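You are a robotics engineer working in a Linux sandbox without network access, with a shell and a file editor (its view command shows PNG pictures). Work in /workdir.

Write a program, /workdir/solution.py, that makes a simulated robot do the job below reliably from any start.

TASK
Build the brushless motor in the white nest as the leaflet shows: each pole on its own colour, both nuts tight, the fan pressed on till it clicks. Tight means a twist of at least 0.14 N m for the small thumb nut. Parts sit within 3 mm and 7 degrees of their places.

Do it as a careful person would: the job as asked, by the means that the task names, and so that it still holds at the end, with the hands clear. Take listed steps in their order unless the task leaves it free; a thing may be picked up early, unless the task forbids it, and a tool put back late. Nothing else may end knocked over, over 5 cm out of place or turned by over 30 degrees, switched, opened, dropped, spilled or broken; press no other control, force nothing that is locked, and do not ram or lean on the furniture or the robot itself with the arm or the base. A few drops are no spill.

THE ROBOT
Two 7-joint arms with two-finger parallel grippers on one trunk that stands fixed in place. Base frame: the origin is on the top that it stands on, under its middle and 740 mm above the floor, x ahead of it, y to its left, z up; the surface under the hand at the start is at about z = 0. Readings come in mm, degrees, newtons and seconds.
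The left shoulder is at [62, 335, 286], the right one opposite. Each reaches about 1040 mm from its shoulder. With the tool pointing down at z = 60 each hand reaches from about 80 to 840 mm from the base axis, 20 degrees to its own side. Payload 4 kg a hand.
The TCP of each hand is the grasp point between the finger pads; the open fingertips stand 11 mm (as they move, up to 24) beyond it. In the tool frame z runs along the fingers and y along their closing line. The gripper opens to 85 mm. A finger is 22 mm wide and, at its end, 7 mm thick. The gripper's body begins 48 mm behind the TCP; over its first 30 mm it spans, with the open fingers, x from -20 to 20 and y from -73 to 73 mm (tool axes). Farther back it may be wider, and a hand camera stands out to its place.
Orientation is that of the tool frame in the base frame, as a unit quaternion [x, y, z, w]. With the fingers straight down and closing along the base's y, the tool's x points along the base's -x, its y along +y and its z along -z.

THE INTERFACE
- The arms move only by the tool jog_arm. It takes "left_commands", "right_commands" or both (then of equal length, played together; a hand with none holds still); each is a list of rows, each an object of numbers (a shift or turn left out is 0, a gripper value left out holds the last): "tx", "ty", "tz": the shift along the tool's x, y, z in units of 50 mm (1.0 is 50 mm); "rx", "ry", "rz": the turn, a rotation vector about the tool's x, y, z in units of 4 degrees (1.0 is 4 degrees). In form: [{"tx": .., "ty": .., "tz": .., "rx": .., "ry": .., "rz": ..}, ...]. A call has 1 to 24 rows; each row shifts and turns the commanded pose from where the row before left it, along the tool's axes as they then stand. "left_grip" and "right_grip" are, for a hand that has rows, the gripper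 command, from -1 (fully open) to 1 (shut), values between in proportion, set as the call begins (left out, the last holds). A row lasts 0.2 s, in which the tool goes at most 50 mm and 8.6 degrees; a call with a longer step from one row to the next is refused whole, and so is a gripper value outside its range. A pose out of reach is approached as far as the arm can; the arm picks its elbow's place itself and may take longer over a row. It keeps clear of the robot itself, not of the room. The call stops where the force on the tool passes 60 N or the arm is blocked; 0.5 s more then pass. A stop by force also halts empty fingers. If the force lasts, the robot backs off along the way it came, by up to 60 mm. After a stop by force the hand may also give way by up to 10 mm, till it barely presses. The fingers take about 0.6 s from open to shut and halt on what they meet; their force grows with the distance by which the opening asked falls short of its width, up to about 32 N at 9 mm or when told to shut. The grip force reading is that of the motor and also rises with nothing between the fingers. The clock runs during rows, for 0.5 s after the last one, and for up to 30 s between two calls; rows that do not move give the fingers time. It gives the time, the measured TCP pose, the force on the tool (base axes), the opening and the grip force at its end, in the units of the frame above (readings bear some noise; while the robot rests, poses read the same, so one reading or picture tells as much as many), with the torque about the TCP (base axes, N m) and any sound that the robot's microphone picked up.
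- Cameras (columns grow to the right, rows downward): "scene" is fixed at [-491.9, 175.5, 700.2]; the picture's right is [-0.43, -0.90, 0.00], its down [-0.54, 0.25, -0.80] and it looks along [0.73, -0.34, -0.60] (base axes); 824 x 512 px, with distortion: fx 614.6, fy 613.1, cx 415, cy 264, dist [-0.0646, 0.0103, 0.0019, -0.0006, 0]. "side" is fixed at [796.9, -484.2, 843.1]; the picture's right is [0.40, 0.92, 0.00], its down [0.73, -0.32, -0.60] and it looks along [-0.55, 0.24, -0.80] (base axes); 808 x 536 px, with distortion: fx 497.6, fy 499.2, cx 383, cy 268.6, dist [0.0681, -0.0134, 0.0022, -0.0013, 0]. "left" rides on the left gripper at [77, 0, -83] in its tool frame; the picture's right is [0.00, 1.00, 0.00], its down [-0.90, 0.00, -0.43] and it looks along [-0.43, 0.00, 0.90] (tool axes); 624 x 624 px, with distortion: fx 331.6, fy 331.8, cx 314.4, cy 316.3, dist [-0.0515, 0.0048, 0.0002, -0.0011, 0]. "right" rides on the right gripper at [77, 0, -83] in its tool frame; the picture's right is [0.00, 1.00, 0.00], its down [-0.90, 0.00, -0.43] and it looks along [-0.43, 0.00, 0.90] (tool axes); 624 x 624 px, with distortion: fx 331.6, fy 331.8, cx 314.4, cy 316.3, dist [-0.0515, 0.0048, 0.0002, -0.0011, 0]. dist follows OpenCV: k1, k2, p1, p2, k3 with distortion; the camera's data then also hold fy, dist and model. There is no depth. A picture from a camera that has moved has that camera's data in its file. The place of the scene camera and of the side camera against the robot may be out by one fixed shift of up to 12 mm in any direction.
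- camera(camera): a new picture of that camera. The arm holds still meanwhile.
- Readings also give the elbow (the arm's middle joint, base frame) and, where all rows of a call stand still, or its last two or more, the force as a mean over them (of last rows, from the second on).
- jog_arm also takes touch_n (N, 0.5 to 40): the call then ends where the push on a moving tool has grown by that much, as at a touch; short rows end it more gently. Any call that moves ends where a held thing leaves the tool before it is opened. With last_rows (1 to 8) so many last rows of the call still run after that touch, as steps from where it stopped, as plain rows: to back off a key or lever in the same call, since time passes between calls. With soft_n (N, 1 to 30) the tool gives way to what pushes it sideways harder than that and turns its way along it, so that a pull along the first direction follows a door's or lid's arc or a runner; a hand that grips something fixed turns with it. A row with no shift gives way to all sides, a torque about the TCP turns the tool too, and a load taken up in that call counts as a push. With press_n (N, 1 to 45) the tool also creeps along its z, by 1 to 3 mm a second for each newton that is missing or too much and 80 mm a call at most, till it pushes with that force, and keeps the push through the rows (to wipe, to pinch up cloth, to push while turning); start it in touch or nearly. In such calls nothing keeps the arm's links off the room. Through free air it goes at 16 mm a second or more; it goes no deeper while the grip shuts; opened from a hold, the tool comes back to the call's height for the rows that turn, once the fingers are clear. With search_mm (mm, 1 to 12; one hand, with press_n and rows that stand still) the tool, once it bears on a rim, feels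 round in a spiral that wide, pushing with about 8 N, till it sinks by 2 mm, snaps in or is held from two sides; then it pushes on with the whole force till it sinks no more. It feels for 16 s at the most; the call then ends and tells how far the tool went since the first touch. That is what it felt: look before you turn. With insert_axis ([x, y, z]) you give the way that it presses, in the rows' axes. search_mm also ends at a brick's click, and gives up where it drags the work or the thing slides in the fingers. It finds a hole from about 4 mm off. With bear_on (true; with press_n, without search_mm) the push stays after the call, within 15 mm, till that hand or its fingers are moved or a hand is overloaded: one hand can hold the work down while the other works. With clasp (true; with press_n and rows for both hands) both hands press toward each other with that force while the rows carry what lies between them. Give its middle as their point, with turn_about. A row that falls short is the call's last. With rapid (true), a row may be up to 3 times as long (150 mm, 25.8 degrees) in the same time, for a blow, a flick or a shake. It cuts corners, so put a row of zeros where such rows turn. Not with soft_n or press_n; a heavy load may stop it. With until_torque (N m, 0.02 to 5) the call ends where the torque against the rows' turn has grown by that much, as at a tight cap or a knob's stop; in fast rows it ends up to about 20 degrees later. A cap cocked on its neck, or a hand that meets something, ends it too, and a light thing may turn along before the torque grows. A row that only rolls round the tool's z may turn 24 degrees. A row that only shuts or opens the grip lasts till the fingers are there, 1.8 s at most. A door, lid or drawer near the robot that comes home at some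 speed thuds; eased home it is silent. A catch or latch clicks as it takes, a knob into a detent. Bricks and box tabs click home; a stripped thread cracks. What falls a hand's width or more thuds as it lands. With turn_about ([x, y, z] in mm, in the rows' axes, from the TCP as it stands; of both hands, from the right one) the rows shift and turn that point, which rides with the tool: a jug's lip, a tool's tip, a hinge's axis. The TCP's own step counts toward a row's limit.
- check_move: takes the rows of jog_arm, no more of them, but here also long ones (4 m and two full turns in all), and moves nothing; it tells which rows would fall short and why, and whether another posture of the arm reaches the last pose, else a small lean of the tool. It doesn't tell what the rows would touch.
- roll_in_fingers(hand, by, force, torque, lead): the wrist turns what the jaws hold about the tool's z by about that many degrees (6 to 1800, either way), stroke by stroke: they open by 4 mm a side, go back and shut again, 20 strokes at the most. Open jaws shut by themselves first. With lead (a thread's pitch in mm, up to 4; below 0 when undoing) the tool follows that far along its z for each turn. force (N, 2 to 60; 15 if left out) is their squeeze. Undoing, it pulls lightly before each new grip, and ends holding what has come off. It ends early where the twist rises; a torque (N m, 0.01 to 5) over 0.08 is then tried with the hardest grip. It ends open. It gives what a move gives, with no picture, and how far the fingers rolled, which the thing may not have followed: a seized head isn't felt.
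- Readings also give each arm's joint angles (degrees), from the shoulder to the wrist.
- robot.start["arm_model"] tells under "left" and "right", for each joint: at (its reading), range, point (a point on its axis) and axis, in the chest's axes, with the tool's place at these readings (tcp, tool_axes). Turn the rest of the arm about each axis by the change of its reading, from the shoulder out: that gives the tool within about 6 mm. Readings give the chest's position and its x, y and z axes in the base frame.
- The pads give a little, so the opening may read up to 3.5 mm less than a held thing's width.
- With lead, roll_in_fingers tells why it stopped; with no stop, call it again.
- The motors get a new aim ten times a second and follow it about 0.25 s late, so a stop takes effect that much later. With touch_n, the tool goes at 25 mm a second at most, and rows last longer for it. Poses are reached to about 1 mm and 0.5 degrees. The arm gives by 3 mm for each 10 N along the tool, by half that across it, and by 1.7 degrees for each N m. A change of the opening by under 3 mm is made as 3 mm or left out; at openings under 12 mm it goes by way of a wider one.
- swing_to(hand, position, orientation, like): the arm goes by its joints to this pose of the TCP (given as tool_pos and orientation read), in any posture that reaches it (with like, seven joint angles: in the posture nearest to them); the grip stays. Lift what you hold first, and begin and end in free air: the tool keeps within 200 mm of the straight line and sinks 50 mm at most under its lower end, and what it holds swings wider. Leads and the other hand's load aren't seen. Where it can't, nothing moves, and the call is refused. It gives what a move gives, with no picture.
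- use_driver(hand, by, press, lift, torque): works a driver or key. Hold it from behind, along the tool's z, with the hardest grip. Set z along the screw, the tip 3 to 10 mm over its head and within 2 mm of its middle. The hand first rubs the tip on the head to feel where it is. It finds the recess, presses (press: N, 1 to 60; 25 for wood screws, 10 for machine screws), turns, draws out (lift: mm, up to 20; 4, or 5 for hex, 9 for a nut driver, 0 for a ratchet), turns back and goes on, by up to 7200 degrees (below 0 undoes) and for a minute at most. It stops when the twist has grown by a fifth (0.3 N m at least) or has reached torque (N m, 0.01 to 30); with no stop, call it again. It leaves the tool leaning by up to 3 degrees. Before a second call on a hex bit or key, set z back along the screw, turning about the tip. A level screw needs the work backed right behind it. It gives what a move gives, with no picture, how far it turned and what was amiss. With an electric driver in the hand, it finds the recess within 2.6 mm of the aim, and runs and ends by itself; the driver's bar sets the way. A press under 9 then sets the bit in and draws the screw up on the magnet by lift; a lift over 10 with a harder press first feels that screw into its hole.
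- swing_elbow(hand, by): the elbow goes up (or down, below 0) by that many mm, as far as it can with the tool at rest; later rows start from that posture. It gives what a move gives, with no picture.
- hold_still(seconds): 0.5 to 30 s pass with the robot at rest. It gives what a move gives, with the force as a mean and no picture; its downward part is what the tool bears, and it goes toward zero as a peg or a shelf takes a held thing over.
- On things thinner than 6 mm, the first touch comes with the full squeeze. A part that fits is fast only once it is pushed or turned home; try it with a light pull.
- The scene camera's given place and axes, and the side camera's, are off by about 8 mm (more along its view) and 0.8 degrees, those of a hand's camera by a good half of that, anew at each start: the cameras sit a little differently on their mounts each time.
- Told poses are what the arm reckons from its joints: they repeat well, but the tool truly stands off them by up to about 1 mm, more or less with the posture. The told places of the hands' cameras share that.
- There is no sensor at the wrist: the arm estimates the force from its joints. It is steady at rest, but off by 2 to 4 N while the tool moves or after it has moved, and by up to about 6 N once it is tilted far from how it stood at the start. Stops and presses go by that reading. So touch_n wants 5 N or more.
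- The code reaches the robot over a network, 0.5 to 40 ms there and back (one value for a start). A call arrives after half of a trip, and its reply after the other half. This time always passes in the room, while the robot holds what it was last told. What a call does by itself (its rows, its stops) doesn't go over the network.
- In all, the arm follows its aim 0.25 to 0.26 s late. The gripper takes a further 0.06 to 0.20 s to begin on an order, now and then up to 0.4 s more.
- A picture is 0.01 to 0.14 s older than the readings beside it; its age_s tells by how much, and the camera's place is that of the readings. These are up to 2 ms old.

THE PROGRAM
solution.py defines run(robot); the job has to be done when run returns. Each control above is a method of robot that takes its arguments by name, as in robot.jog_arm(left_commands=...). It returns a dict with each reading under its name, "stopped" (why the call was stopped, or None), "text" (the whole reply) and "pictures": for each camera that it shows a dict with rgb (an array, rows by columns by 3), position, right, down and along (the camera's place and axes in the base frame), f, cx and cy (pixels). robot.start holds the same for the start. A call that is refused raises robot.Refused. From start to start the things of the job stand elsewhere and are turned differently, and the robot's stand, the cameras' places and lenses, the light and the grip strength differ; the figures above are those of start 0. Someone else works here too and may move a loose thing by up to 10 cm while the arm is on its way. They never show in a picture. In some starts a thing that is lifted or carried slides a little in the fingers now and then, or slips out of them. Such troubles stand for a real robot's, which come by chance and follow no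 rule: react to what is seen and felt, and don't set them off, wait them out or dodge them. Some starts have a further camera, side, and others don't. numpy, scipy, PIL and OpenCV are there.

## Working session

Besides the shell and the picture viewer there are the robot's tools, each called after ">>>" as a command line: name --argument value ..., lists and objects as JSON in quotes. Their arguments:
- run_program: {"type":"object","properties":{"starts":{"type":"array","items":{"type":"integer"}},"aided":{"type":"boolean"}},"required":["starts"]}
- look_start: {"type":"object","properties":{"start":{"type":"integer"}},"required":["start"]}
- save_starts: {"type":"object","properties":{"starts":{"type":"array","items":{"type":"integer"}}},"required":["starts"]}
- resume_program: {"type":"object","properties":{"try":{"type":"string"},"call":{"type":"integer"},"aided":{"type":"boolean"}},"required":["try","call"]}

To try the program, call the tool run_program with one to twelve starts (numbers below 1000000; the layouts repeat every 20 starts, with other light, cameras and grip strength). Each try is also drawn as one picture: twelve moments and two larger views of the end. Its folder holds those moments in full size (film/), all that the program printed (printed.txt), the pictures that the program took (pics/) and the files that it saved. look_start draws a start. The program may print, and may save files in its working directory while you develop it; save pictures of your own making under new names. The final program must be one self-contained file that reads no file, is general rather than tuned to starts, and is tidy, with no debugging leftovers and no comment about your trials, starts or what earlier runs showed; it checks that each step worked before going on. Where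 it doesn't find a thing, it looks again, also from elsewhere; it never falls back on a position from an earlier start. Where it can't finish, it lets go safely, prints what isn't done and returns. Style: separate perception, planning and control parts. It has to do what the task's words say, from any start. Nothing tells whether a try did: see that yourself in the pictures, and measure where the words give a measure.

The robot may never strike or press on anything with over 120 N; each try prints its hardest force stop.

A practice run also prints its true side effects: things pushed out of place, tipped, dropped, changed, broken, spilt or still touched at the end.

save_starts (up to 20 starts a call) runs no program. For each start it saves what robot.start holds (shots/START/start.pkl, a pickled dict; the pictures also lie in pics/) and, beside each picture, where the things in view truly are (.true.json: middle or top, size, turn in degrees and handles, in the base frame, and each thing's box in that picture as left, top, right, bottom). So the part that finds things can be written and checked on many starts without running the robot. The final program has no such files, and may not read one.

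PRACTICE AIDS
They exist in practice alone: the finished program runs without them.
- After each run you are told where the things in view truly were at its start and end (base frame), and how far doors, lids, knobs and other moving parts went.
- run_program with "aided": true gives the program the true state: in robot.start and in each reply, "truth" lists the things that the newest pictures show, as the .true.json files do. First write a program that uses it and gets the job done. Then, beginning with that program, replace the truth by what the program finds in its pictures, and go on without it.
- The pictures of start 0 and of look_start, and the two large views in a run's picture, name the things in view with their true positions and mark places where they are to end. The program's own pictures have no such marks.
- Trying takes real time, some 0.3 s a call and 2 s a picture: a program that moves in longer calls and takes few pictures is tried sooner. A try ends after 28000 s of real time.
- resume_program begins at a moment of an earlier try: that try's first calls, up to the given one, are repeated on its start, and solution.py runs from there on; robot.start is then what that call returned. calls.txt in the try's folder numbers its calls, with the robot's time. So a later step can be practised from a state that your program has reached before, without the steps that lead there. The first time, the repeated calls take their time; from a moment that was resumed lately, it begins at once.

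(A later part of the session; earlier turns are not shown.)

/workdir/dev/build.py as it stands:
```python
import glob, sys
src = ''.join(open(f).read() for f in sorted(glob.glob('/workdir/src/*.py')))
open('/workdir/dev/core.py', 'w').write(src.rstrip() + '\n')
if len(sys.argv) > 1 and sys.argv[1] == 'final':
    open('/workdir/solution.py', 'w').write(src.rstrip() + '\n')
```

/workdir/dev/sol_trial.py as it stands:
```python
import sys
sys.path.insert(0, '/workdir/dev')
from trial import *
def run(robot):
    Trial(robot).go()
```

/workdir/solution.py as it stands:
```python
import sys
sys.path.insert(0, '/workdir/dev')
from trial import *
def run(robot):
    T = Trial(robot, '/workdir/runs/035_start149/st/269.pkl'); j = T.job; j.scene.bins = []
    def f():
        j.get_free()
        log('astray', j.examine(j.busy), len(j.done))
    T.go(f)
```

```bash
cd /workdir && cat src/f_job.py
```

```text
# ======================================================================================
# The job
# ======================================================================================

POST_HEIGHT = 340.0
# Where a hand looks over the bench from: distance and bearing from its shoulder, and its turn.
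POSTS = ((200, 80, 60), (260, 0, 60), (200, 0, 90), (420, -40, 0), (260, 20, -90), (200, -60, -60), (200, -120, -90))
# Where it looks at the empty nest from: shift to the side, height and turn.
NEST_POSTS = ((0, 230, 0), (0, 130, -75), (45, 130, 0), (0, 90, 0), (-45, 130, 0), (0, 130, 75))
# The shifts to try, in this order, where a part catches on the way into its seat.
SHIFTS = [np.zeros(3)] + [radius * heading(angle + 45 * ring) for ring, radius in enumerate((0.9, 1.3, 2.0))
                          for angle in (0, 180, 90, 270)]
FASTENED = (BEARING, NUT, FAN)      # these are pressed or screwed on, and never taken off again
NUT_TORQUE, NUT_LEAD = 0.2, 0.8
PRESS_FORCE = 50.0
MOST_TRIES = 6                      # in a row that bring the motor no further


class Job:
    def __init__(self, robot):
        self.robot = robot
        self.hands = [Hand(robot, side) for side in ("left", "right")]
        self.busy = self.hands[0]
        self.scene = Scene([hand.arm.shoulder for hand in self.hands])
        self.steps = []
        self.done = set()           # the seats whose parts sit as they should
        self.surveys = 0

    def build(self):
        """Works through the leaflet; after any trouble it looks again and goes on from there."""
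        tries = most_done = 0
        while tries < MOST_TRIES:
            try:
                self.get_free()
                self.get_ready()
                for seats in self.steps:
                    self.fill(seats)
                break
            except (Trouble, self.robot.Refused) as trouble:
                print("Trouble:", trouble)
                tries = 1 if len(self.done) > most_done else tries + 1
                most_done = max(most_done, len(self.done))
        self.stand_clear()
        left = [seat.kind.name for seats in self.steps for seat in seats if seat not in self.done]
        print("The motor is built." if self.steps and not left else "Not done: " + (", ".join(left) or "everything"))

    def fill(self, seats):
        """Does one step of the leaflet, and checks it part by part."""
        while waiting := [seat for seat in seats if seat not in self.done]:
            seat = next((seat for seat in waiting if seat in self.scene.seated), None)
            if seat is None:
                plan = self.fetch([seat for seat in waiting if not seat.late] or waiting)
                seat, nest = plan.seat, self.put_in(plan.hand, plan.seat, plan.pose)
            else:
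                nest = self.come_over(self.busy, seat)
            if seat.kind is NUT:
                self.tighten(self.busy, nest @ seat.pose)
            elif seat.kind in FASTENED:
                self.press_home(self.busy, seat, nest)
            self.done.add(seat)
            self.forget_shunned()
            self.check(self.busy, seats, nest)

    def forget_shunned(self):
        for hand in self.hands:
            hand.arm.shunned = []

    # ---- Looking over the bench ----

    def post(self, hand, radius, azimuth, turn=0.0):
        azimuth, turn = azimuth * hand.arm.sign, turn * hand.arm.sign
        return pointing_down(hand.arm.shoulder + radius * heading(azimuth), azimuth + 180 + turn, 10).at_height(POST_HEIGHT)

    def nest_post(self, hand, aside, height, turn):
        yaw = bearing_of(self.scene.nest.p - hand.arm.shoulder) + 180
        return pointing_down(self.scene.nest.p + height * UP + aside * heading(yaw + 90), yaw + turn)

    def park(self, hand):
        hand.travel(self.scene, self.post(hand, 280, 100))

    def use(self, hand):
        """Only one hand is over the bench at a time."""
        if self.busy is not hand:
            self.park(self.busy)
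        self.busy = hand

    def look_from(self, hand, poses):
        self.use(hand)
        hand.set_opening(0)
        views = []
        for pose in poses:
            with contextlib.suppress(NoWay):
                hand.travel(self.scene, pose)
                views.append(hand.look())
        return views

    def in_turn(self):
        return sorted(self.hands, key=lambda hand: hand is not self.busy)

    def survey(self):
        """Pictures of the whole bench, each time from slightly different places."""
        shift = (0, 12, -12, 6, -6)[self.surveys % 5]
        self.surveys += 1
        views = []
        for hand in self.in_turn():
            poses = [self.post(hand, radius, azimuth + shift, turn) for radius, azimuth, turn in POSTS]
            if hand.nest is not None:
                poses.append(self.nest_post(hand, 0, 200, -60 * hand.arm.sign))
            views += self.look_from(hand, poses[::-1] if hand is self.busy and hand.nest else poses)
        return views

    def calibrate(self, hand, views):
        """Finds how the hand's camera truly sits, and with it the nest; gives the new pictures."""
        near = self.look_from(hand, [self.nest_post(hand, *post) for post in NEST_POSTS])
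        views = near + [view for view in views if view.mount is hand.mount and view.shows(self.scene.nest @ circle(40, NEST_TOP))]
        hand.mount.true = hand.mount.told
        fit = fit_pose(NEST.model, self.scene.nest, views, reaches=(20, 14, 10, 8, 8, 8, 5), mount_freedom=(9, 9, 9, 0.5, 0.5, 0.5))
        if len(near) < 4 or fit.score < 0.6:
            raise Trouble("the pictures of the nest do not agree")
        hand.nest = self.scene.nest = fit.pose
        return near

    def get_ready(self):
        """Finds out where everything is."""
        scene = self.scene
        if scene.bare is None:
            for hand in self.hands:
                hand.move(hand.aim.at_height(max(POST_HEIGHT, hand.aim.p[2])))
            self.use(self.hands[1])
        astray = self.examine(self.busy) if self.steps else []
        views = self.survey()
        if scene.bare is None:
            scene.find_nest_and_leaflet(views)
            if scene.nest is None or scene.leaflet is None:
                raise Trouble("the nest or the leaflet was not found")
            for hand in self.in_turn():
                views += self.calibrate(hand, views)[:1]
            scene.find_nest_and_leaflet(views, keep_nest=True)
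        if scene.find_parts(views, astray) and self.surveys == 1:
            scene.find_parts(views + self.survey(), astray)
        if not self.steps:
            flanges = [thing for thing in scene.loose if thing.kind is FRONT_FLANGE]
            if not flanges:
                raise Trouble("the front flange was not found")
            self.steps = leaflet_steps(pocket_colours(flanges[0], views))

    # ---- Taking a part and setting it down ----

    def fetch(self, seats):
        """Takes the part for one of these seats, by way of free places where need be; gives the plan for it."""
        for _ in range(10):
            plan = plan_carry(self.scene, self.hands, self.busy, seats)
            if plan is None:
                self.forget_shunned()
                raise Trouble(f"no {seats[0].kind.name} was found that a hand can take")
            try:
                if not self.approach(plan.hand, plan.thing, plan.grip):
                    continue
                self.take(plan.hand, plan.thing, plan.grip)
            except NoWay:
                continue
            if plan.seat is not None:
                return plan
            self.set_down(plan.hand, plan.pose)
        raise Trouble(f"the {seats[0].kind.name} would not come into a good grip")

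    def approach(self, hand, thing, grip):
        """Goes near a thing and looks at it; tells whether it lies as the plan took it to."""
        self.use(hand)
        hand.set_opening(grip.opening)
        hand.travel(self.scene, grip.approach(thing))
        view = hand.look()
        fit = fit_thing(thing, [view], self.scene.in_front(thing, view), (12, 8, 5, 3, 2), doubt=1.1)
        if fit.score < 0.45 or fit.length < 30:
            raise Trouble(f"the {thing.kind.name} is not where it was")
        before, thing.pose = thing.pose, true_to_tabs(thing.kind, fit.pose, view)
        return norm(thing.pose.p - before.p) < 5 and norm(rotvec(thing.pose.R @ before.R.T)) < 8

    def take(self, hand, thing, grip):
        hand.move(grip.approach(thing))
        try:
            hand.reach_down(grip.tool(thing))
        except NoWay:
            hand.move(grip.approach(thing))
            raise
        if not hand.close_on(grip.pinch.width):
            raise Trouble(f"the fingers did not close on the {thing.kind.name}")
        hand.load = grip.held(thing, hand.pose)
        self.scene.loose.remove(thing)
        self.measure_load(hand, hand.look(), lifted=False)
        hand.move(hand.aim.raised(35 if thing.kind is ROTOR else 14))

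    def measure_load(self, hand, view, lifted):
        """Finds how the part sits in the fingers: closing shifts it sideways, and later it may sink or turn."""
        load, tool = hand.load, view.tool
        axes = upright((0, 0, 0), tool.yaw).R
        freedom = (0.15, 0.1, 3, 0, 0, 2) if lifted else (2, 0.5, 0.1, 0, 0, 2)
        fit = fit_pose(load.kind.model, tool @ load.pose, [view], freedom, (8, 6, 4, 2.5, 2), axes=axes)
        if fit.score > 0.4:
            load.pose = tool.inv @ true_to_tabs(load.kind, fit.pose, view)

    def set_down(self, hand, pose):
        """Sets the held part down on the mat."""
        hand.travel(self.scene, hover_pose(self.scene, hand.load, pose))
        self.measure_load(hand, hand.look(), lifted=True)
        hand.home_in((pose @ hand.load.pose.inv).raised(5))
        if not hand.feel_down(12, step=1.0):
            raise Trouble(f"the {hand.load.kind.name} did not touch the mat")
        self.scene.loose.append(Thing(hand.load.kind, landing(hand.load.kind, pose)))
        depth = fingertip(0) - (hand.load.points[:, 2].min() - 8)
        hand.release(12)
        hand.move(hand.aim @ Pose((0, 0, -depth)), 15)

    # ---- Fitting a part ----

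    def put_in(self, hand, seat, pose):
        """Puts the held part into its seat; gives the nest's pose as the hand finds it from there."""
        scene = self.scene
        hand.travel(scene, hover_pose(scene, hand.load, pose))
        view = hand.look()
        self.measure_load(hand, view, lifted=True)
        nest = scene.nest_in([view], hand.nest, Thing(seat.kind, view.tool @ hand.load.pose))
        pose = nest @ scene.nest.inv @ pose
        for either in self.hands:
            either.sounds = ""
        self.lower(hand, seat, pose, nest)
        scene.seated[seat] = Thing(seat.kind, pose)
        if seat.kind is not NUT:
            hand.release(6)
        return nest

    def lower(self, hand, seat, pose, nest):
        """Lowers the held part to a pose, feeling about where it catches on the way."""
        height, play, rest = seat.entry + 3, seat.play, hand.force[2]
        tool = pose @ hand.load.pose.inv
        if any(map(seat.adjoins, self.scene.seated)):
            # The gap is wider further out. The fingertips land on the neighbours, and the pole slides on by itself.
            hand.home_in(tool.shifted(3 * nest.R @ seat.pose.R[:, 0]).raised(height))
            hand.feel_down(height - 17)
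            height, play = hand.pose.p[2] - tool.p[2], 13
        for shift in SHIFTS:
            hand.home_in(tool.shifted(shift).raised(height))
            hand.feel_down(height + 3)
            started = seat.kind is BEARING and hand.push_to(tool.shifted(shift), 14, rest) > 1
            height = hand.pose.p[2] - tool.p[2]
            if started or height < play:
                return
            hand.move(hand.pose.raised(2))
            self.measure_load(hand, hand.look(), lifted=True)
            tool, height = pose @ hand.load.pose.inv, height + 1
        raise Trouble(f"the {seat.kind.name} does not go into its seat")

    def come_over(self, hand, seat):
        """Goes above a part that is in its seat but not yet fast; gives the nest's pose as found from there."""
        above = self.nest_post(hand, 0, seat.pose.p[2] + seat.entry + seat.kind.height + 40, 0)
        hand.travel(self.scene, above.shifted(self.scene.nest.R @ seat.pose.p * (1, 1, 0)))
        return self.scene.nest_in([hand.look()], hand.nest)

    def tighten(self, hand, place):
        """Runs a nut down its stud till the twist is reached twice in a row."""
        if hand.load is not None:
            hand.roll(by=270, lead=NUT_LEAD, torque=NUT_TORQUE)
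        tight = 0
        for _ in range(10):
            hand.set_opening(30)
            hand.reach_down(pointing_down(place @ (0, 0, fingertip(20) + 3), hand.pose.yaw))
            tight = tight + 1 if "torque" in hand.roll(by=540, lead=NUT_LEAD, torque=NUT_TORQUE) else 0
            if tight == 2:
                return
            if hand.opening < 10:
                break
        raise Trouble("the nut does not get tight")

    def press_home(self, hand, seat, nest):
        """Presses the bearing down with a fingertip on each side of the shaft, or the fan by its hub."""
        kind, opening = seat.kind, 10 if seat.kind is BEARING else 0
        tool = Pose(nest @ seat.pose @ (0, 0, kind.height + fingertip(opening)), hand.aim.R)
        hand.move(hand.pose.at_height(tool.p[2] + seat.entry + 5), 15)
        hand.set_opening(opening)
        hand.home_in(tool.raised(seat.entry + 2))
        rest = hand.force[2]
        hand.feel_down(seat.entry + 5)
        hand.push_to(tool, PRESS_FORCE, rest)
        if abs(hand.pose.p[2] - tool.p[2]) > 2.5:
            raise Trouble(f"the {kind.name} did not go home")
        if kind is FAN and not any(either.sounds for either in self.hands):
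            raise Trouble("the fan did not click")

    # ---- Checking the motor ----

    def check(self, hand, seats, nest):
        """Takes the fingers up off the motor and makes sure that the parts of this step sit right."""
        top = max(thing.points[:, 2].max() for thing in self.scene.built)
        hand.move(hand.pose.at_height(max(hand.pose.p[2] + 5, top + fingertip(0) + 12)), 15)
        view, done = hand.look(), set(self.done)
        if not all(shows_in_place(seat.kind, nest @ seat.pose, view) for seat in done.intersection(seats)):
            self.examine(hand, seats)
            if not done <= self.done:
                raise Trouble(f"a {next(iter(done - self.done)).kind.name} is not in its seat")

    def examine(self, hand, seats=None):
        """Inspects the step in hand and sets leaning poles upright; gives the parts that are astray even so."""
        seats = seats or next((seats for seats in self.steps if not self.done.issuperset(seats)), self.steps[-1])
        nest, astray = self.inspect(hand, seats)
        leaning = [seat for seat, thing in astray.items() if thing.kind in POLES.values() and thing.bottom < 50]
        for seat in leaning:
            self.straighten(hand, seat, nest)
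        return list((self.inspect(hand, seats)[1] if leaning else astray).values())

    def inspect(self, hand, seats):
        """Looks at the motor from three sides, at one step and at what shows below it.

        Gives the nest's pose, and for each seat on which a part sits askew that part.
        """
        scene = self.scene
        top = max(seat.pose.p[2] + seat.entry + seat.kind.height for seat in [*scene.seated, *seats])
        views = self.look_from(hand, [self.nest_post(hand, 0, top + 32, turn) for turn in (0, -75, 75)])
        if len(views) < 2:
            raise Trouble("the motor could not be looked at")
        nest, astray = scene.nest_in(views, hand.nest), {}
        for seats in self.steps[self.steps.index(seats)::-1]:
            found = {seat: find_over(seat.kind, nest @ seat.pose, seat.entry, views) for seat in seats}
            for seat, pose in found.items():
                if thing := self.judge(seat, nest @ seat.pose, pose):
                    astray[seat] = thing
            if any(found.values()) and seats[0].kind is not ROTOR:
                break
        return nest, astray

    def judge(self, seat, place, pose):
        """Notes whether a seat is filled, from the pose at which its part was seen; gives a part that is astray."""
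        kind = seat.kind
        home = pose is not None and displacement(kind, pose, place) < 2.8
        started = pose is not None and kind in FASTENED and norm(pose.p[:2] - place.p[:2]) < 2.5
        if not home:
            self.done.discard(seat)
        elif kind not in FASTENED:
            self.done.add(seat)
        if home or started:
            self.scene.seated[seat] = Thing(kind, place)
            return None
        self.scene.seated.pop(seat, None)
        top = kind.height * UP
        return pose and Thing(kind, upright(pose @ top - top, pose.yaw))

    def straighten(self, hand, seat, nest):
        """Pushes a pole that leans outwards back upright, slowly, with the pad of one open finger."""
        outwards = nest.R @ seat.pose.R[:, 0]
        turn = wrap(bearing_of(outwards) + 90 - self.nest_post(hand, 0, 0, 0).yaw, 180)
        tool = Pose(nest @ (0, 0, 64 + fingertip(85)) - 42.5 * outwards, self.nest_post(hand, 0, 0, turn).R)
        hand.set_opening(85)
        hand.travel(self.scene, tool.shifted(50 * outwards).raised(60))
        hand.reach_down(tool.shifted(50 * outwards))
        hand.move(tool.shifted(25.3 * outwards), 1, touch_n=8)
        hand.move(tool.shifted(35 * outwards), 3)
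        hand.move(hand.aim.raised(60), 15)

    # ---- Getting out of trouble ----

    def get_free(self):
        """Takes the working hand up and empties it, so that the bench can be looked over."""
        hand = self.busy
        hand.jog([{}, {}])
        if hand.load is None:
            hand.set_opening(max(hand.opening + 4, min(hand.width + 6, hand.opening + 18)))
        lowest = hand.pose.p[2] - fingertip(0) - (0 if hand.load is None else hand.load.kind.height)
        hand.move(hand.pose.raised(max(135 - lowest, 0)), 15)
        if hand.load is not None:
            pose = plan_aside(self.scene, hand)
            if pose is None:
                raise Trouble(f"there is no free place for the {hand.load.kind.name}")
            self.set_down(hand, pose)

    def stand_clear(self):
        with contextlib.suppress(Trouble, self.robot.Refused):
            self.get_free()
            self.park(self.busy)


def run(robot):
    Job(robot).build()
```

```bash
cd /workdir && python3 dev/build.py && cp dev/sol_trial.py solution.py && cat dev/trial.py && cat tmp/sm.py
```

```text
"""Runs core.Job with logs; the job itself never sees the truth."""
from dbg import *
import core, sys, re, time, copyreg, traceback
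sys.path.insert(0, '/workdir/tmp')
ALL = {k.name: k for k in vars(core).values() if isinstance(k, Kind)} | {k.name: k for k in KINDS}
def kind_named(n): return ALL[n]
copyreg.pickle(Kind, lambda k: (kind_named, (k.name,)))
class Spy(Counter):
    t = 0
    def __getattr__(s, name):
        f = Counter.__getattr__(s, name)
        def call(**k):
            r = f(**k)
            if name == 'roll_in_fingers' and not os.path.exists('roll.txt'): open('roll.txt', 'w').write(str(list(r)) + r['text'])
            if name != 'camera':
                s.t = r['time_s']
                side = k.get('hand') or ('left' if 'left_commands' in k else 'right')
                opts = {a: (round(v, 2) if isinstance(v, float) else v) for a, v in k.items() if not a.endswith('commands') and a not in ('hand', 'position', 'orientation', 'like')}
                line = f"{s.n} {name[:5]} {side[0]} {opts or ''} at {np.array(r[side + '_tool_pos'])} F {np.array(r[side + '_wrist_force'])} w {r[side + '_gripper_width']} t {r['time_s']} {(r['stopped'] or '')[:90]} {r.get('heard') or ''}"
                with open('moves.txt', 'a') as o: print(line, file=o)
                if r.get('heard') or (r['stopped'] and 'touch_n' not in k): log('  !', line[:260])
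            return r
        return call
def near_truth(spy, thing):
    key = thing.kind.name.split(); c = [t for t in spy.truth or [] if key[-1] in t['name'] and (key[-1] not in ('pole', 'flange') or key[0] in t['name'])]
    return min(c, key=lambda t: norm(np.array(t['centre']) - thing.middle), default=None)
def vs_truth(spy, thing):
    t = near_truth(spy, thing)
    if t is None: return ''
    dy = wrap(t['yaw'] - thing.pose.yaw, thing.kind.period) if thing.kind.period >= 30 and thing.stands else 0
    return f"truth-est {(np.array(t['centre']) - thing.middle).round(1)} dyaw {dy:.0f} tilt {t['tilt']:.0f}"
class Trial:
    def __init__(s, robot, state=None, cls=Job):
        s.spy = spy = Spy(robot); s.shots = []; s.fits = []; s.t0 = time.time()
        if state:
            st = pickle.load(open(state, 'rb')); s.job = st['job']; s.job.__class__ = cls; spy.n = st['n']; s.job.robot = spy
            for h in s.job.hands: h.robot = spy
        else: s.job = cls(spy)
        look = Hand.look
        def spy_look(h):
            v = look(h); v.n = spy.n; v.side = h.side; v.truth = spy.truth; s.shots.append(v); return v
        Hand.look = spy_look
        fit0 = core.fit_pose; s.quiet = 0; s.recent = []; s.best = lambda: f's{max(s.recent):.2f}'
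        def spy_fit(model, pose, views, *a, **k):
            f = fit0(model, pose, views, *a, **k)
            s.last = f'{((f.pose.p - pose.p) @ upright((0,0,0), views[0].tool.yaw).R).round(1)} {wrap(f.pose.yaw - pose.yaw):.1f}deg s{f.score:.2f} l{f.length:.0f}' if len(views) else ''; s.recent.append(f.score)
            if not s.quiet and len(views) == 1:
                v = views[0]; name = ([q.name for q in ALL.values() if q.model is model] + ['model'])[0]
                who = sys._getframe(1).f_code.co_name
                s.fits.append(dict(n=v.n, name=name, who=who, start=pose, pose=f.pose, score=f.score, length=f.length, hiders=k.get('hiders', ())))
                if who != 'fit_thing' and who != '<listcomp>':
                    log(f'    {v.n} {who} {name}: {((f.pose.p - pose.p) @ upright((0,0,0), v.tool.yaw).R).round(1)} {wrap(f.pose.yaw - pose.yaw):.1f}deg s{f.score:.2f} l{f.length:.0f}')
            return f
        core.fit_pose = spy_fit
        ft = core.fit_thing
        def spy_ft(thing, views, *a, **k):
            f = ft(thing, views, *a, **k)
            if not s.quiet: log(f'    {views[0].n} look {thing.kind.name}: {(f.pose.p - thing.pose.p).round(1)} {norm(rotvec(f.pose.R @ thing.pose.R.T)):.0f}deg s{f.score:.2f} l{f.length:.0f}', vs_truth(spy, Thing(thing.kind, f.pose)))
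            return f
        core.fit_thing = spy_ft
        def wrap_method(owner, name, before=None, after=None, quiet=False):
            if not hasattr(owner, name): return
            f = getattr(owner, name)
            def g(*a, **k):
                if before: before(*a, **k)
                s.quiet += quiet
                try: r = f(*a, **k)
                finally: s.quiet -= quiet
                if after: after(r, *a, **k)
                return r
            setattr(owner, name, g)
        s.wrap = wrap_method
        wrap_method(Scene, 'find_parts', quiet=True, after=lambda r, sc, v, k: log('parts', spy.n, 'missing', [k.name for k in r], 'lying', [(t.kind.name, t.middle.round()) for t in sc.loose if not t.stands]))
        wrap_method(Scene, 'find_nest_and_leaflet', quiet=True)
        wrap_method(Job, 'calibrate', after=lambda r, j, h, v: log('calib', h.side, h.nest.p.round(1), (h.mount.true.p - h.mount.told.p).round(1), len(r)))
        wrap_method(core, 'plan_carry', after=lambda p, *a: p and log(f"--- {spy.n} t{spy.t:.0f} {p.thing.kind.name} {p.hand.side[0]} {p.thing.middle.round()} " + ('' if p.seat else f'-> stop {p.pose.p.round()} tilt {p.pose.tilt:.0f} ') + f"pitch {p.grip.pitch} w{p.grip.pinch.width}/{p.grip.opening:.0f} c{p.cost:.0f}"))
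        wrap_method(Job, 'fetch', before=lambda j, seats: s.save())
        wrap_method(Job, 'get_free', before=lambda j: spy.n and (s.save(), log('FREE', spy.n)))
        wrap_method(Job, 'straighten', before=lambda j, h, seat, n: log('STRAIGHTEN', spy.n, seat.kind.name))
        wrap_method(core, 'pocket_colours', after=lambda r, *a: log('pockets', r))
        wrap_method(core, 'shows_in_place', quiet=True, after=lambda r, k, p, v: log(f'    {spy.n} check {k.name} {r} {s.last}', vs_truth(spy, Thing(k, p))) if not r or k.count == 1 or k is NUT else None)
        wrap_method(core, 'find_over', quiet=True, after=lambda r, k, p, h, v: log(f'    {spy.n} inspect {k.name}', None if r is None else f'{(r.p - p.p).round(1)} tilt {r.tilt:.1f} d{displacement(k, r, p):.1f}', s.best(), vs_truth(spy, Thing(k, p))), before=lambda *a: s.recent.clear())
        wrap_method(Hand, 'close_on', after=lambda r, h, w: log(f'    {spy.n} width {h.opening}'))
        s.goal = None
        wrap_method(Job, 'lower', before=lambda j, h, seat, pose, *a: setattr(s, 'goal', pose @ h.load.pose.inv), after=lambda *a: setattr(s, 'goal', None))
        wrap_method(Hand, 'feel_down', after=lambda r, h, *a, **k: log(f"    {spy.n} feel {'hit' if r else 'free'} {((h.pose.p - s.goal.p) @ upright((0,0,0), h.pose.yaw).R).round(1) if s.goal else h.pose.p} F{h.force.round()}"))
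        wrap_method(Hand, 'push_to', after=lambda r, h, g, *a, **k: log(f"    {spy.n} pushed by {r:.1f} {(h.pose.p - g.p).round(1)} F{h.force.round()}"))
        wrap_method(Hand, 'roll', after=lambda r, h, *a, **k: log(f"    {spy.n} roll z {h.pose.p[2]:.1f} yaw {h.pose.yaw:.0f} {r[:60]}", {k: v for k, v in h.reply.items() if 'roll' in k or 'turn' in k}))
        core.print = lambda *a: (log('PRINT', spy.n, *a), print(spy.n, *a))
    def save(s):
        j = s.job; j.robot = None
        keep = [h.reply for h in j.hands]
        for h in j.hands: h.robot = None; h.reply = {k: v for k, v in h.reply.items() if k != 'pictures'}
        os.makedirs('st', exist_ok=True); pickle.dump(dict(job=j, n=s.spy.n), open(f'st/{s.spy.n}.pkl', 'wb'))
        j.robot = s.spy
        for h, r in zip(j.hands, keep): h.robot = s.spy; h.reply = r
    def end(s):
        for v in s.shots: v._clear = None; v.__dict__.pop('paints', None)
        pickle.dump(dict(shots=s.shots, fits=s.fits), open('shots.pkl', 'wb'))
        log(f'END {s.spy.n} t{s.spy.t:.0f} real {time.time() - s.t0:.0f}')
    def go(s, f=None):
        try: (f or s.job.build)()
        except Exception: log(traceback.format_exc()); print('CRASH')
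        s.end()
"""short digest of runs"""
import sys,re,glob
for d in sorted(sum((glob.glob(f'/workdir/runs/{a}*') for a in sys.argv[1:]),[])):
    L=open(d+'/log.txt').read().splitlines(); print('==',d.split('/')[-1],L[-1]); cur=''; shown=False; feels=0
    for l in L:
        if l.startswith('---'): cur=l; shown=False; feels=0
        m=re.search(r' s(\d\.\d\d)',l); low=m and float(m.group(1))<0.55 and 'inspect' not in l
        if 'feel hit' in l: feels+=1
        odd=low or l.startswith(('PRINT','STRAIGHT','Trace','  File')) or 'Error' in l or (l.startswith('parts') and 'missing []' not in l) or 'False' in l or '-> stop' in l or (l.startswith('  !') and 'torque' not in l and 'snap' not in l) or ('feel hit' in l and feels>1+('bearing' in cur or 'fan' in cur))
        if odd:
            if not shown and l!=cur: print(cur[:110])
            shown=True; print(l[:150])
```

>>> run_program --starts '[148,150,154,155,158,159]' --aided true

```text
start 148: the program ran to its end; ended at 1271 s after 547 calls; force stops 0; side effects: none; picture: runs/038_start148/film.png
truly, at the start (base frame, mm): front flange middle [486.0, 400.0, 36.0], turned 84.0 degrees; red stator pole middle [262.0, -256.0, 18.0], turned 150.0 degrees; yellow stator pole middle [116.0, -232.0, 18.0], turned -173.0 degrees; blue stator pole middle [121.0, -105.0, 18.0], turned -37.0 degrees; red stator pole middle [287.0, 150.0, 18.0], turned 132.0 degrees; yellow stator pole middle [382.0, -269.0, 18.0], turned 95.0 degrees; blue stator pole middle [172.0, -191.0, 18.0], turned -120.0 degrees; magnet rotor middle [395.0, 175.0, 56.0], turned -90.0 degrees; connection ring middle [381.0, -25.0, 6.0], turned -91.0 degrees; stator housing middle [327.0, 399.0, 24.0], turned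 155.0 degrees; rear bearing middle [439.0, -230.0, 4.0], turned -43.0 degrees; rear flange middle [473.0, -111.0, 5.0], turned -162.0 degrees; small thumb nut middle [432.0, 59.0, 7.0], turned -81.0 degrees; small thumb nut middle [137.0, -40.0, 7.0], turned -45.0 degrees; cooling fan middle [262.0, 227.0, 8.0], turned -33.0 degrees; leaflet middle [642.0, -11.0, 133.0], turned -91.0 degrees
truly, at the end (base frame, mm): front flange middle [300.0, 50.0, 68.0], turned 90.0 degrees; red stator pole middle [309.0, 33.0, 58.0], turned -60.0 degrees; yellow stator pole middle [281.0, 50.0, 58.0], turned 179.0 degrees; blue stator pole middle [309.0, 66.0, 58.0], turned 59.0 degrees; red stator pole middle [291.0, 65.0, 58.0], turned 118.0 degrees; yellow stator pole middle [321.0, -101.0, 10.0], turned -126.0 degrees; blue stator pole middle [291.0, 34.0, 58.0], turned -121.0 degrees; magnet rotor middle [395.0, 175.0, 56.0], turned -90.0 degrees; connection ring middle [381.0, -25.0, 6.0], turned -91.0 degrees; stator housing middle [327.0, 399.0, 24.0], turned 155.0 degrees; rear bearing middle [439.0, -230.0, 4.0], turned -43.0 degrees; rear flange middle [473.0, -111.0, 5.0], turned -162.0 degrees; small thumb nut middle [432.0, 59.0, 7.0], turned -81.0 degrees; small thumb nut middle [137.0, -40.0, 7.0], turned -45.0 degrees; cooling fan middle [262.0, 227.0, 8.0], turned -33.0 degrees
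108 Trouble: the yellow pole slipped out of the fingers
312 Trouble: no yellow pole was found that a hand can take
359 Trouble: no yellow pole was found that a hand can take
404 Trouble: no yellow pole was found that a hand can take
451 Trouble: no yellow pole was found that a hand can take
497 Trouble: no yellow pole was found that a hand can take
542 Trouble: no yellow pole was found that a hand can take
547 Not done: yellow pole, rotor, connection ring, housing, bearing, rear flange, thumb nut, thumb nut, fan

start 150: the program ran to its end; ended at 1385 s after 660 calls; force stops 0; side effects: none; picture: runs/038_start150/film.png
truly, at the start (base frame, mm): front flange middle [415.0, 261.0, 36.0], turned 105.0 degrees; red stator pole middle [526.0, -181.0, 18.0], turned -68.0 degrees; yellow stator pole middle [233.0, -96.0, 18.0], turned 134.0 degrees; blue stator pole middle [185.0, -360.0, 18.0], turned 31.0 degrees; red stator pole middle [430.0, -246.0, 18.0], turned 91.0 degrees; yellow stator pole middle [252.0, 122.0, 18.0], turned -118.0 degrees; blue stator pole middle [148.0, 3.0, 18.0], turned 73.0 degrees; magnet rotor middle [395.0, 125.0, 56.0], turned -90.0 degrees; connection ring middle [445.0, -33.0, 6.0], turned -64.0 degrees; stator housing middle [125.0, 69.0, 24.0], turned 47.0 degrees; rear bearing middle [496.0, -290.0, 4.0], turned -23.0 degrees; rear flange middle [455.0, -158.0, 5.0], turned -82.0 degrees; small thumb nut middle [314.0, -396.0, 7.0], turned 25.0 degrees; small thumb nut middle [302.0, -349.0, 7.0], turned 52.0 degrees; cooling fan middle [293.0, 336.0, 8.0], turned -90.0 degrees; leaflet middle [627.0, 80.0, 133.0], turned -96.0 degrees
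truly, at the end (base frame, mm): front flange middle [300.0, 0.0, 68.0], turned 90.0 degrees; red stator pole middle [310.0, -16.0, 58.0], turned -60.0 degrees; yellow stator pole middle [282.0, -1.0, 58.0], turned -180.0 degrees; blue stator pole middle [291.0, -17.0, 58.0], turned -119.0 degrees; red stator pole middle [291.0, 16.0, 58.0], turned 120.0 degrees; yellow stator pole middle [319.0, 0.0, 58.0], turned 0.0 degrees; blue stator pole middle [309.0, 15.0, 58.0], turned 62.0 degrees; magnet rotor middle [300.0, 0.0, 64.0], turned -98.0 degrees; connection ring middle [300.0, 0.0, 78.0], turned -89.0 degrees; stator housing middle [300.0, -1.0, 64.0], turned 47.0 degrees; rear bearing middle [300.0, -1.0, 90.0], turned -10.0 degrees; rear flange middle [300.0, 0.0, 93.0], turned -89.0 degrees; small thumb nut middle [300.0, -36.0, 104.0], turned 45.0 degrees; small thumb nut middle [300.0, 36.0, 104.0], turned -31.0 degrees; cooling fan middle [301.0, 0.0, 112.0], turned -90.0 degrees
83 Trouble: the front flange slipped out of the fingers
660 The motor is built.

start 154: the program ran to its end; ended at 1296 s after 583 calls; force stops 0; side effects: none; picture: runs/038_start154/film.png
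truly, at the start (base frame, mm): front flange middle [375.0, 300.0, 36.0], turned -21.0 degrees; red stator pole middle [313.0, -338.0, 18.0], turned 81.0 degrees; yellow stator pole middle [420.0, 32.0, 18.0], turned -75.0 degrees; blue stator pole middle [277.0, -284.0, 18.0], turned 29.0 degrees; red stator pole middle [439.0, -225.0, 18.0], turned -102.0 degrees; yellow stator pole middle [247.0, -109.0, 6.0], turned 5.0 degrees; blue stator pole middle [404.0, -129.0, 18.0], turned -155.0 degrees; magnet rotor middle [395.0, 175.0, 56.0], turned -90.0 degrees; connection ring middle [190.0, 93.0, 6.0], turned -4.0 degrees; stator housing middle [365.0, 456.0, 24.0], turned -3.0 degrees; rear bearing middle [314.0, 181.0, 4.0], turned 28.0 degrees; rear flange middle [188.0, -247.0, 5.0], turned 1.0 degrees; small thumb nut middle [189.0, 8.0, 7.0], turned 4.0 degrees; small thumb nut middle [216.0, -82.0, 7.0], turned 51.0 degrees; cooling fan middle [208.0, 236.0, 8.0], turned 4.0 degrees; leaflet middle [638.0, 73.0, 133.0], turned -77.0 degrees
truly, at the end (base frame, mm): front flange middle [300.0, 50.0, 68.0], turned -89.0 degrees; red stator pole middle [291.0, 67.0, 58.0], turned 120.0 degrees; yellow stator pole middle [282.0, 50.0, 58.0], turned -179.0 degrees; blue stator pole middle [292.0, 34.0, 58.0], turned -119.0 degrees; red stator pole middle [310.0, 35.0, 58.0], turned -61.0 degrees; yellow stator pole middle [319.0, 51.0, 58.0], turned 0.0 degrees; blue stator pole middle [310.0, 67.0, 58.0], turned 59.0 degrees; magnet rotor middle [300.0, 50.0, 64.0], turned -126.0 degrees; connection ring middle [300.0, 51.0, 78.0], turned -30.0 degrees; stator housing middle [301.0, 51.0, 64.0], turned -134.0 degrees; rear bearing middle [300.0, 50.0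, 90.0], turned 28.0 degrees; rear flange middle [300.0, 50.0, 93.0], turned 91.0 degrees; small thumb nut middle [300.0, 86.0, 104.0], turned 22.0 degrees; small thumb nut middle [301.0, 14.0, 104.0], turned 40.0 degrees; cooling fan middle [300.0, 50.0, 112.0], turned 7.0 degrees
583 The motor is built.

start 155: the program ran to its end; ended at 1369 s after 622 calls; force stops 0; side effects: none; picture: runs/038_start155/film.png
truly, at the start (base frame, mm): front flange middle [96.0, 55.0, 36.0], turned 83.0 degrees; red stator pole middle [328.0, -57.0, 18.0], turned -101.0 degrees; yellow stator pole middle [225.0, 141.0, 18.0], turned -174.0 degrees; blue stator pole middle [468.0, -230.0, 18.0], turned 25.0 degrees; red stator pole middle [374.0, -162.0, 18.0], turned 104.0 degrees; yellow stator pole middle [225.0, -189.0, 22.0], turned -126.0 degrees; blue stator pole middle [164.0, -72.0, 18.0], turned 110.0 degrees; magnet rotor middle [345.0, 125.0, 56.0], turned -90.0 degrees; connection ring middle [201.0, 347.0, 6.0], turned 136.0 degrees; stator housing middle [154.0, 211.0, 24.0], turned -71.0 degrees; rear bearing middle [285.0, 110.0, 4.0], turned -94.0 degrees; rear flange middle [333.0, -348.0, 5.0], turned 141.0 degrees; small thumb nut middle [213.0, -323.0, 7.0], turned 50.0 degrees; small thumb nut middle [391.0, -95.0, 7.0], turned -43.0 degrees; cooling fan middle [281.0, 421.0, 8.0], turned 78.0 degrees; leaflet middle [578.0, 32.0, 133.0], turned -104.0 degrees
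truly, at the end (base frame, mm): front flange middle [250.0, 0.0, 68.0], turned 90.0 degrees; red stator pole middle [260.0, -16.0, 58.0], turned -60.0 degrees; yellow stator pole middle [232.0, 0.0, 58.0], turned 180.0 degrees; blue stator pole middle [260.0, 16.0, 58.0], turned 59.0 degrees; red stator pole middle [241.0, 16.0, 58.0], turned 120.0 degrees; yellow stator pole middle [269.0, -1.0, 58.0], turned -2.0 degrees; blue stator pole middle [241.0, -17.0, 58.0], turned -122.0 degrees; magnet rotor middle [250.0, -1.0, 64.0], turned -127.0 degrees; connection ring middle [250.0, -1.0, 78.0], turned 177.0 degrees; stator housing middle [251.0, 0.0, 64.0], turned -120.0 degrees; rear bearing middle [250.0, 0.0, 90.0], turned -79.0 degrees; rear flange middle [250.0, -1.0, 93.0], turned -90.0 degrees; small thumb nut middle [250.0, 36.0, 104.0], turned -16.0 degrees; small thumb nut middle [250.0, -36.0, 104.0], turned -49.0 degrees; cooling fan middle [250.0, -1.0, 112.0], turned 22.0 degrees
323 Trouble: the fingers did not close on the bearing
622 The motor is built.

start 158: the program ran to its end; ended at 1443 s after 661 calls; force stops 0; side effects: none; picture: runs/038_start158/film.png
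truly, at the start (base frame, mm): front flange middle [124.0, 66.0, 36.0], turned 110.0 degrees; red stator pole middle [436.0, -91.0, 18.0], turned -54.0 degrees; yellow stator pole middle [467.0, -57.0, 18.0], turned 92.0 degrees; blue stator pole middle [172.0, -77.0, 18.0], turned 53.0 degrees; red stator pole middle [266.0, -120.0, 18.0], turned -147.0 degrees; yellow stator pole middle [235.0, -79.0, 18.0], turned -145.0 degrees; blue stator pole middle [364.0, -62.0, 18.0], turned -69.0 degrees; magnet rotor middle [395.0, 75.0, 56.0], turned -90.0 degrees; connection ring middle [568.0, 139.0, 6.0], turned -128.0 degrees; stator housing middle [344.0, 235.0, 24.0], turned 180.0 degrees; rear bearing middle [279.0, -385.0, 4.0], turned -162.0 degrees; rear flange middle [167.0, -247.0, 5.0], turned -90.0 degrees; small thumb nut middle [454.0, -209.0, 7.0], turned 124.0 degrees; small thumb nut middle [476.0, -119.0, 7.0], turned 178.0 degrees; cooling fan middle [439.0, 238.0, 8.0], turned 119.0 degrees; leaflet middle [614.0, -129.0, 133.0], turned -94.0 degrees
truly, at the end (base frame, mm): front flange middle [300.0, -50.0, 68.0], turned 90.0 degrees; red stator pole middle [310.0, -66.0, 58.0], turned -60.0 degrees; blue stator pole middle [309.0, -34.0, 58.0], turned 61.0 degrees; red stator pole middle [290.0, -34.0, 58.0], turned 120.0 degrees; yellow stator pole middle [319.0, -50.0, 58.0], turned 0.0 degrees; blue stator pole middle [291.0, -66.0, 58.0], turned -119.0 degrees; connection ring middle [300.0, -50.0, 78.0], turned -120.0 degrees; stator housing middle [300.0, -50.0, 64.0], turned 180.0 degrees; rear bearing middle [300.0, -50.0, 90.0], turned -37.0 degrees; rear flange middle [300.0, -50.0, 93.0], turned -90.0 degrees; small thumb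 nut middle [300.0, -14.0, 104.0], turned 56.0 degrees; small thumb nut middle [300.0, -86.0, 104.0], turned 126.0 degrees; cooling fan middle [300.0, -50.0, 112.0], turned 32.0 degrees
443 Trouble: the rear flange is not where it was
661 The motor is built.

start 159: the program ran to its end; ended at 1304 s after 604 calls; force stops 0; side effects: none; picture: runs/038_start159/film.png
truly, at the start (base frame, mm): front flange middle [427.0, 10.0, 36.0], turned 77.0 degrees; red stator pole middle [193.0, 12.0, 18.0], turned 31.0 degrees; yellow stator pole middle [414.0, -277.0, 18.0], turned 173.0 degrees; blue stator pole middle [392.0, 91.0, 18.0], turned -111.0 degrees; red stator pole middle [136.0, -36.0, 18.0], turned -108.0 degrees; yellow stator pole middle [475.0, 120.0, 18.0], turned 66.0 degrees; blue stator pole middle [226.0, -34.0, 18.0], turned 142.0 degrees; magnet rotor middle [395.0, 175.0, 56.0], turned -90.0 degrees; connection ring middle [459.0, 177.0, 6.0], turned 107.0 degrees; stator housing middle [195.0, 298.0, 24.0], turned -143.0 degrees; rear bearing middle [471.0, 270.0, 4.0], turned -56.0 degrees; rear flange middle [417.0, -342.0, 5.0], turned 8.0 degrees; small thumb nut middle [198.0, -226.0, 7.0], turned -177.0 degrees; small thumb nut middle [449.0, -139.0, 7.0], turned 160.0 degrees; cooling fan middle [242.0, 407.0, 8.0], turned -171.0 degrees; leaflet middle [623.0, 89.0, 133.0], turned -96.0 degrees
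truly, at the end (base frame, mm): front flange middle [300.0, 50.0, 68.0], turned 90.0 degrees; red stator pole middle [310.0, 34.0, 58.0], turned -62.0 degrees; yellow stator pole middle [282.0, 50.0, 58.0], turned -180.0 degrees; blue stator pole middle [291.0, 34.0, 58.0], turned -120.0 degrees; red stator pole middle [291.0, 66.0, 58.0], turned 119.0 degrees; yellow stator pole middle [319.0, 49.0, 58.0], turned -2.0 degrees; blue stator pole middle [310.0, 66.0, 58.0], turned 59.0 degrees; magnet rotor middle [300.0, 49.0, 64.0], turned -123.0 degrees; connection ring middle [301.0, 50.0, 78.0], turned 87.0 degrees; stator housing middle [301.0, 50.0, 64.0], turned 172.0 degrees; rear bearing middle [300.0, 49.0, 90.0], turned -59.0 degrees; rear flange middle [300.0, 49.0, 93.0], turned 89.0 degrees; small thumb nut middle [300.0, 14.0, 104.0], turned -156.0 degrees; small thumb nut middle [300.0, 86.0, 104.0], turned -179.0 degrees; cooling fan middle [300.0, 49.0, 112.0], turned 113.0 degrees
396 Trouble: the thumb nut is not where it was
604 The motor is built.
```

```bash
cd /workdir && python3 tmp/sm.py 038 | cut -c1-170 | head -120
```

```text
== 038_start148 END 547 t1271 real 1378
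--- 70 t162 front flange l [486. 400.  37.] pitch 0 w56/72 c13
    83 measure_load front flange: [-0.3  0.2 -0.1] -0.3deg s0.51 l422
    87 measure_load front flange: [ 0.1  0.  -0.2] -0.0deg s0.52 l423
--- 95 t231 yellow pole l [ 382. -269.   18.] pitch 0 w12/28 c5
  ! 108 swing l  at [306.8   2.7 181.6] F [-0.3  1.6 -0.5] w 0.0 t 251.2 stopped (left hand): the held thing left the tool; the commanded pose is now 
PRINT 108 Trouble: the yellow pole slipped out of the fingers
parts 153 missing ['yellow pole'] lying []
--- 180 t432 red pole l [ 262. -256.   18.] pitch 0 w12/28 c7
    204 feel hit [-0.7  0.2  5.3] F[-0.  2. -1.]
--- 214 t476 yellow pole l [ 116. -232.   18.] -> stop [  30. -160.    0.] tilt 0 pitch -30 w24/40 c31
--- 285 t572 red pole l [286. 151.  18.] pitch 0 w12/28 c10
PRINT 312 Trouble: no yellow pole was found that a hand can take
parts 359 missing ['yellow pole'] lying []
PRINT 359 Trouble: no yellow pole was found that a hand can take
parts 404 missing ['yellow pole'] lying []
PRINT 404 Trouble: no yellow pole was found that a hand can take
parts 451 missing ['yellow pole'] lying []
PRINT 451 Trouble: no yellow pole was found that a hand can take
parts 497 missing ['yellow pole'] lying []
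PRINT 497 Trouble: no yellow pole was found that a hand can take
parts 542 missing ['yellow pole'] lying []
PRINT 542 Trouble: no yellow pole was found that a hand can take
PRINT 547 Not done: yellow pole, rotor, connection ring, housing, bearing, rear flange, thumb nut, thumb nut, fan
== 038_start150 END 660 t1385 real 2349
--- 70 t163 front flange r [415. 261.  36.] pitch 0 w56/72 c14
    81 measure_load front flange: [-0.6  0.1 -0.1] -0.2deg s0.53 l446
  ! 83 swing r  at [384.1 164.2 151.5] F [1.1 0.4 1.2] w 41.9 t 211.8 stopped (right hand): the held thing left the tool; the commanded pose is now th
PRINT 83 Trouble: the front flange slipped out of the fingers
--- 128 t306 front flange l [414. 224.  37.] pitch 0 w56/72 c11
    138 measure_load front flange: [-0.1  0.3 -0.1] 0.1deg s0.54 l426
--- 268 t530 blue pole l [ 185. -361.   18.] -> stop [ 170. -220.    0.] tilt 0 pitch -10 w24/40 c19
--- 459 t780 thumb nut r [ 315. -396.    7.] pitch 0 w20/36 c25
    463 look thumb nut: [-0.7  0.5  0.1] 2deg s0.51 l164 truth-est [-0.  -0.6  0.3] dyaw 0 tilt 0
--- 510 t1032 thumb nut l [ 303. -349.    7.] pitch 0 w20/36 c22
    518 look thumb nut: [-1.4 -1.6  0.1] 0deg s0.47 l160 truth-est [0.3 1.4 0.4] dyaw 0 tilt 0
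--- 565 t1283 fan r [293. 336.   8.] pitch 0 w44/60 c9
    583 measure_load fan: [-0.  -0.   0.1] 0.2deg s0.37 l140
    599 feel hit [0.3 0.6 8.9] F[ 0. -1.  1.]
    605 feel hit [ 0.9 -0.5  9.5] F[ 0. -0.  0.]
    611 feel hit [-0.2  0.6  8.2] F[-0. -2.  0.]
    617 feel hit [ 0.4 -1.4  9.6] F[-1. -1.  1.]
    623 feel hit [-0.2  1.   7.8] F[ 0. -0. -0.]
    629 feel hit [1.2 0.5 9.4] F[ 0. -1.  0.]
    635 feel hit [-0.8 -0.2  1.5] F[-0. -1.  2.]
    643 feel hit [299.9   0.3 144. ] F[-1. -1.  0.]
PRINT 660 The motor is built.
== 038_start154 END 583 t1296 real 2140
--- 70 t161 front flange r [375. 300.  36.] pitch 0 w56/72 c17
    81 measure_load front flange: [ 0.1  0.2 -0.1] 0.4deg s0.54 l410
--- 215 t405 yellow pole l [ 247. -109.    6.] -> stop [ 130. -140.    0.] tilt 0 pitch -30 w24/40 c31
--- 265 t477 rotor l [395. 175.  56.] pitch 0 w6/22 c3
    287 check rotor True [-0.4 -1.  -0. ] -0.0deg s0.51 l70 truth-est [-0.4 -1.2  0. ] dyaw 0 tilt 0
--- 341 t610 bearing l [314. 181.   3.] pitch 0 w22/38 c7
    384 feel hit [300.2  50.7 142.3] F[-1.  1.  0.]
--- 424 t700 thumb nut l [216. -82.   7.] pitch 0 w20/36 c7
    428 look thumb nut: [ 0.4 -0.5  0. ] 3deg s0.53 l160 truth-est [-0.1  0.6  0.2] dyaw 0 tilt 0
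    435 measure_load thumb nut: [-0.9 -0.1  0. ] -0.0deg s0.46 l136
--- 475 t955 thumb nut l [188.   8.   7.] pitch 0 w20/36 c8
    527 check thumb nut False [0. 0. 0.] 0.0deg s0.00 l0 truth-est [ 0.9  0.1 -0.5] dyaw 0 tilt 0
--- 536 t1226 fan r [208. 236.   7.] pitch 0 w44/60 c5
PRINT 583 The motor is built.
== 038_start155 END 622 t1369 real 2299
--- 313 t545 bearing r [286. 110.   3.] pitch 0 w22/38 c4
PRINT 323 Trouble: the fingers did not close on the bearing
--- 368 t663 bearing r [290. 207.   3.] pitch 0 w22/38 c5
    412 feel hit [250.   -0.7 141.9] F[2. 2. 0.]
--- 453 t783 thumb nut r [392. -96.   7.] pitch 0 w20/36 c8
    457 look thumb nut: [-0.7 -0.2  0. ] 1deg s0.47 l165 truth-est [0.  1.2 0.4] dyaw 0 tilt 0
--- 559 t1281 fan l [282. 421.   7.] -> stop [350. 300.   0.] tilt 0 pitch -20 w44/60 c21
--- 580 t1319 fan l [350. 300.   8.] pitch 0 w44/60 c9
PRINT 622 The motor is built.
== 038_start158 END 661 t1443 real 2357
--- 70 t164 front flange r [124.  66.  36.] pitch 0 w56/72 c15
    80 measure_load front flange: [ 0.1  0.2 -0.1] -0.3deg s0.52 l452
--- 157 t301 yellow pole r [235. -79.  18.] -> stop [270. 100.   0.] tilt 0 pitch 0 w24/40 c28
--- 205 t391 red pole r [ 266. -120.   18.] -> stop [270. 100.   0.] tilt 0 pitch 0 w24/40 c26
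--- 253 t471 blue pole r [364. -62.  18.] -> stop [270. 100.   0.] tilt 0 pitch 0 w12/28 c31
--- 368 t634 bearing r [ 279. -386.    3.] -> stop [ 370. -420.    0.] tilt 0 pitch -20 w22/38 c19
--- 436 t709 rear flange l [ 167. -247.    4.] -> stop [  70. -140.    0.] tilt 0 pitch 0 w56/72 c23
    443 look rear flange: [0. 0. 0.] 0deg s0.00 l556 truth-est [57.1 17.   1.1] dyaw -17 tilt 0
PRINT 443 Trouble: the rear flange is not where it was
--- 514 t896 thumb nut l [ 477. -119.    7.] pitch 0 w20/36 c8
    518 look thumb nut: [-1.1  0.9  0.1] 1deg s0.46 l165 truth-est [-0.3 -0.6  0.4] dyaw 0 tilt 0
--- 565 t1146 thumb nut l [ 455. -210.    6.] pitch 0 w20/36 c9
    569 look thumb nut: [-0.9  1.6  0. ] 3deg s0.47 l165 truth-est [-0.  -0.9  0.5] dyaw 0 tilt 0
--- 616 t1389 fan l [439. 238.   8.] pitch 0 w44/60 c3
PRINT 661 The motor is built.
== 038_start159 END 604 t1304 real 2190
--- 281 t476 housing r [195. 299.  24.] pitch 0 w56/72 c5
    304 feel hit [ 0.2 -1.4 36.1] F[-0.  0.  0.]
    310 feel hit [-0.1  1.   0.3] F[-1.  0.  1.]
--- 392 t607 thumb nut r [ 449. -138.    7.] pitch 0 w20/36 c8
    396 look thumb nut: [ 0.  -1.2  0. ] 2deg s0.44 l165 truth-est [0.2 0.6 0.2] dyaw 0 tilt 0
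PRINT 396 Trouble: the thumb nut is not where it was
--- 441 t717 thumb nut l [ 197. -226.    7.] pitch 0 w20/36 c9
    444 look thumb nut: [ 1.1 -0.3  0. ] 1deg s0.46 l159 truth-est [-0.6 -0.1  0.3] dyaw 0 tilt 0
--- 542 t1212 fan l [243. 408.   7.] -> stop [350. 300.   0.] tilt 0 pitch -20 w44/60 c21
--- 562 t1254 fan l [350. 300.   8.] pitch 0 w44/60 c8
    576 measure_load fan: [-0.   0.   0.1] 0.1deg s0.35 l129
PRINT 604 The motor is built.
```

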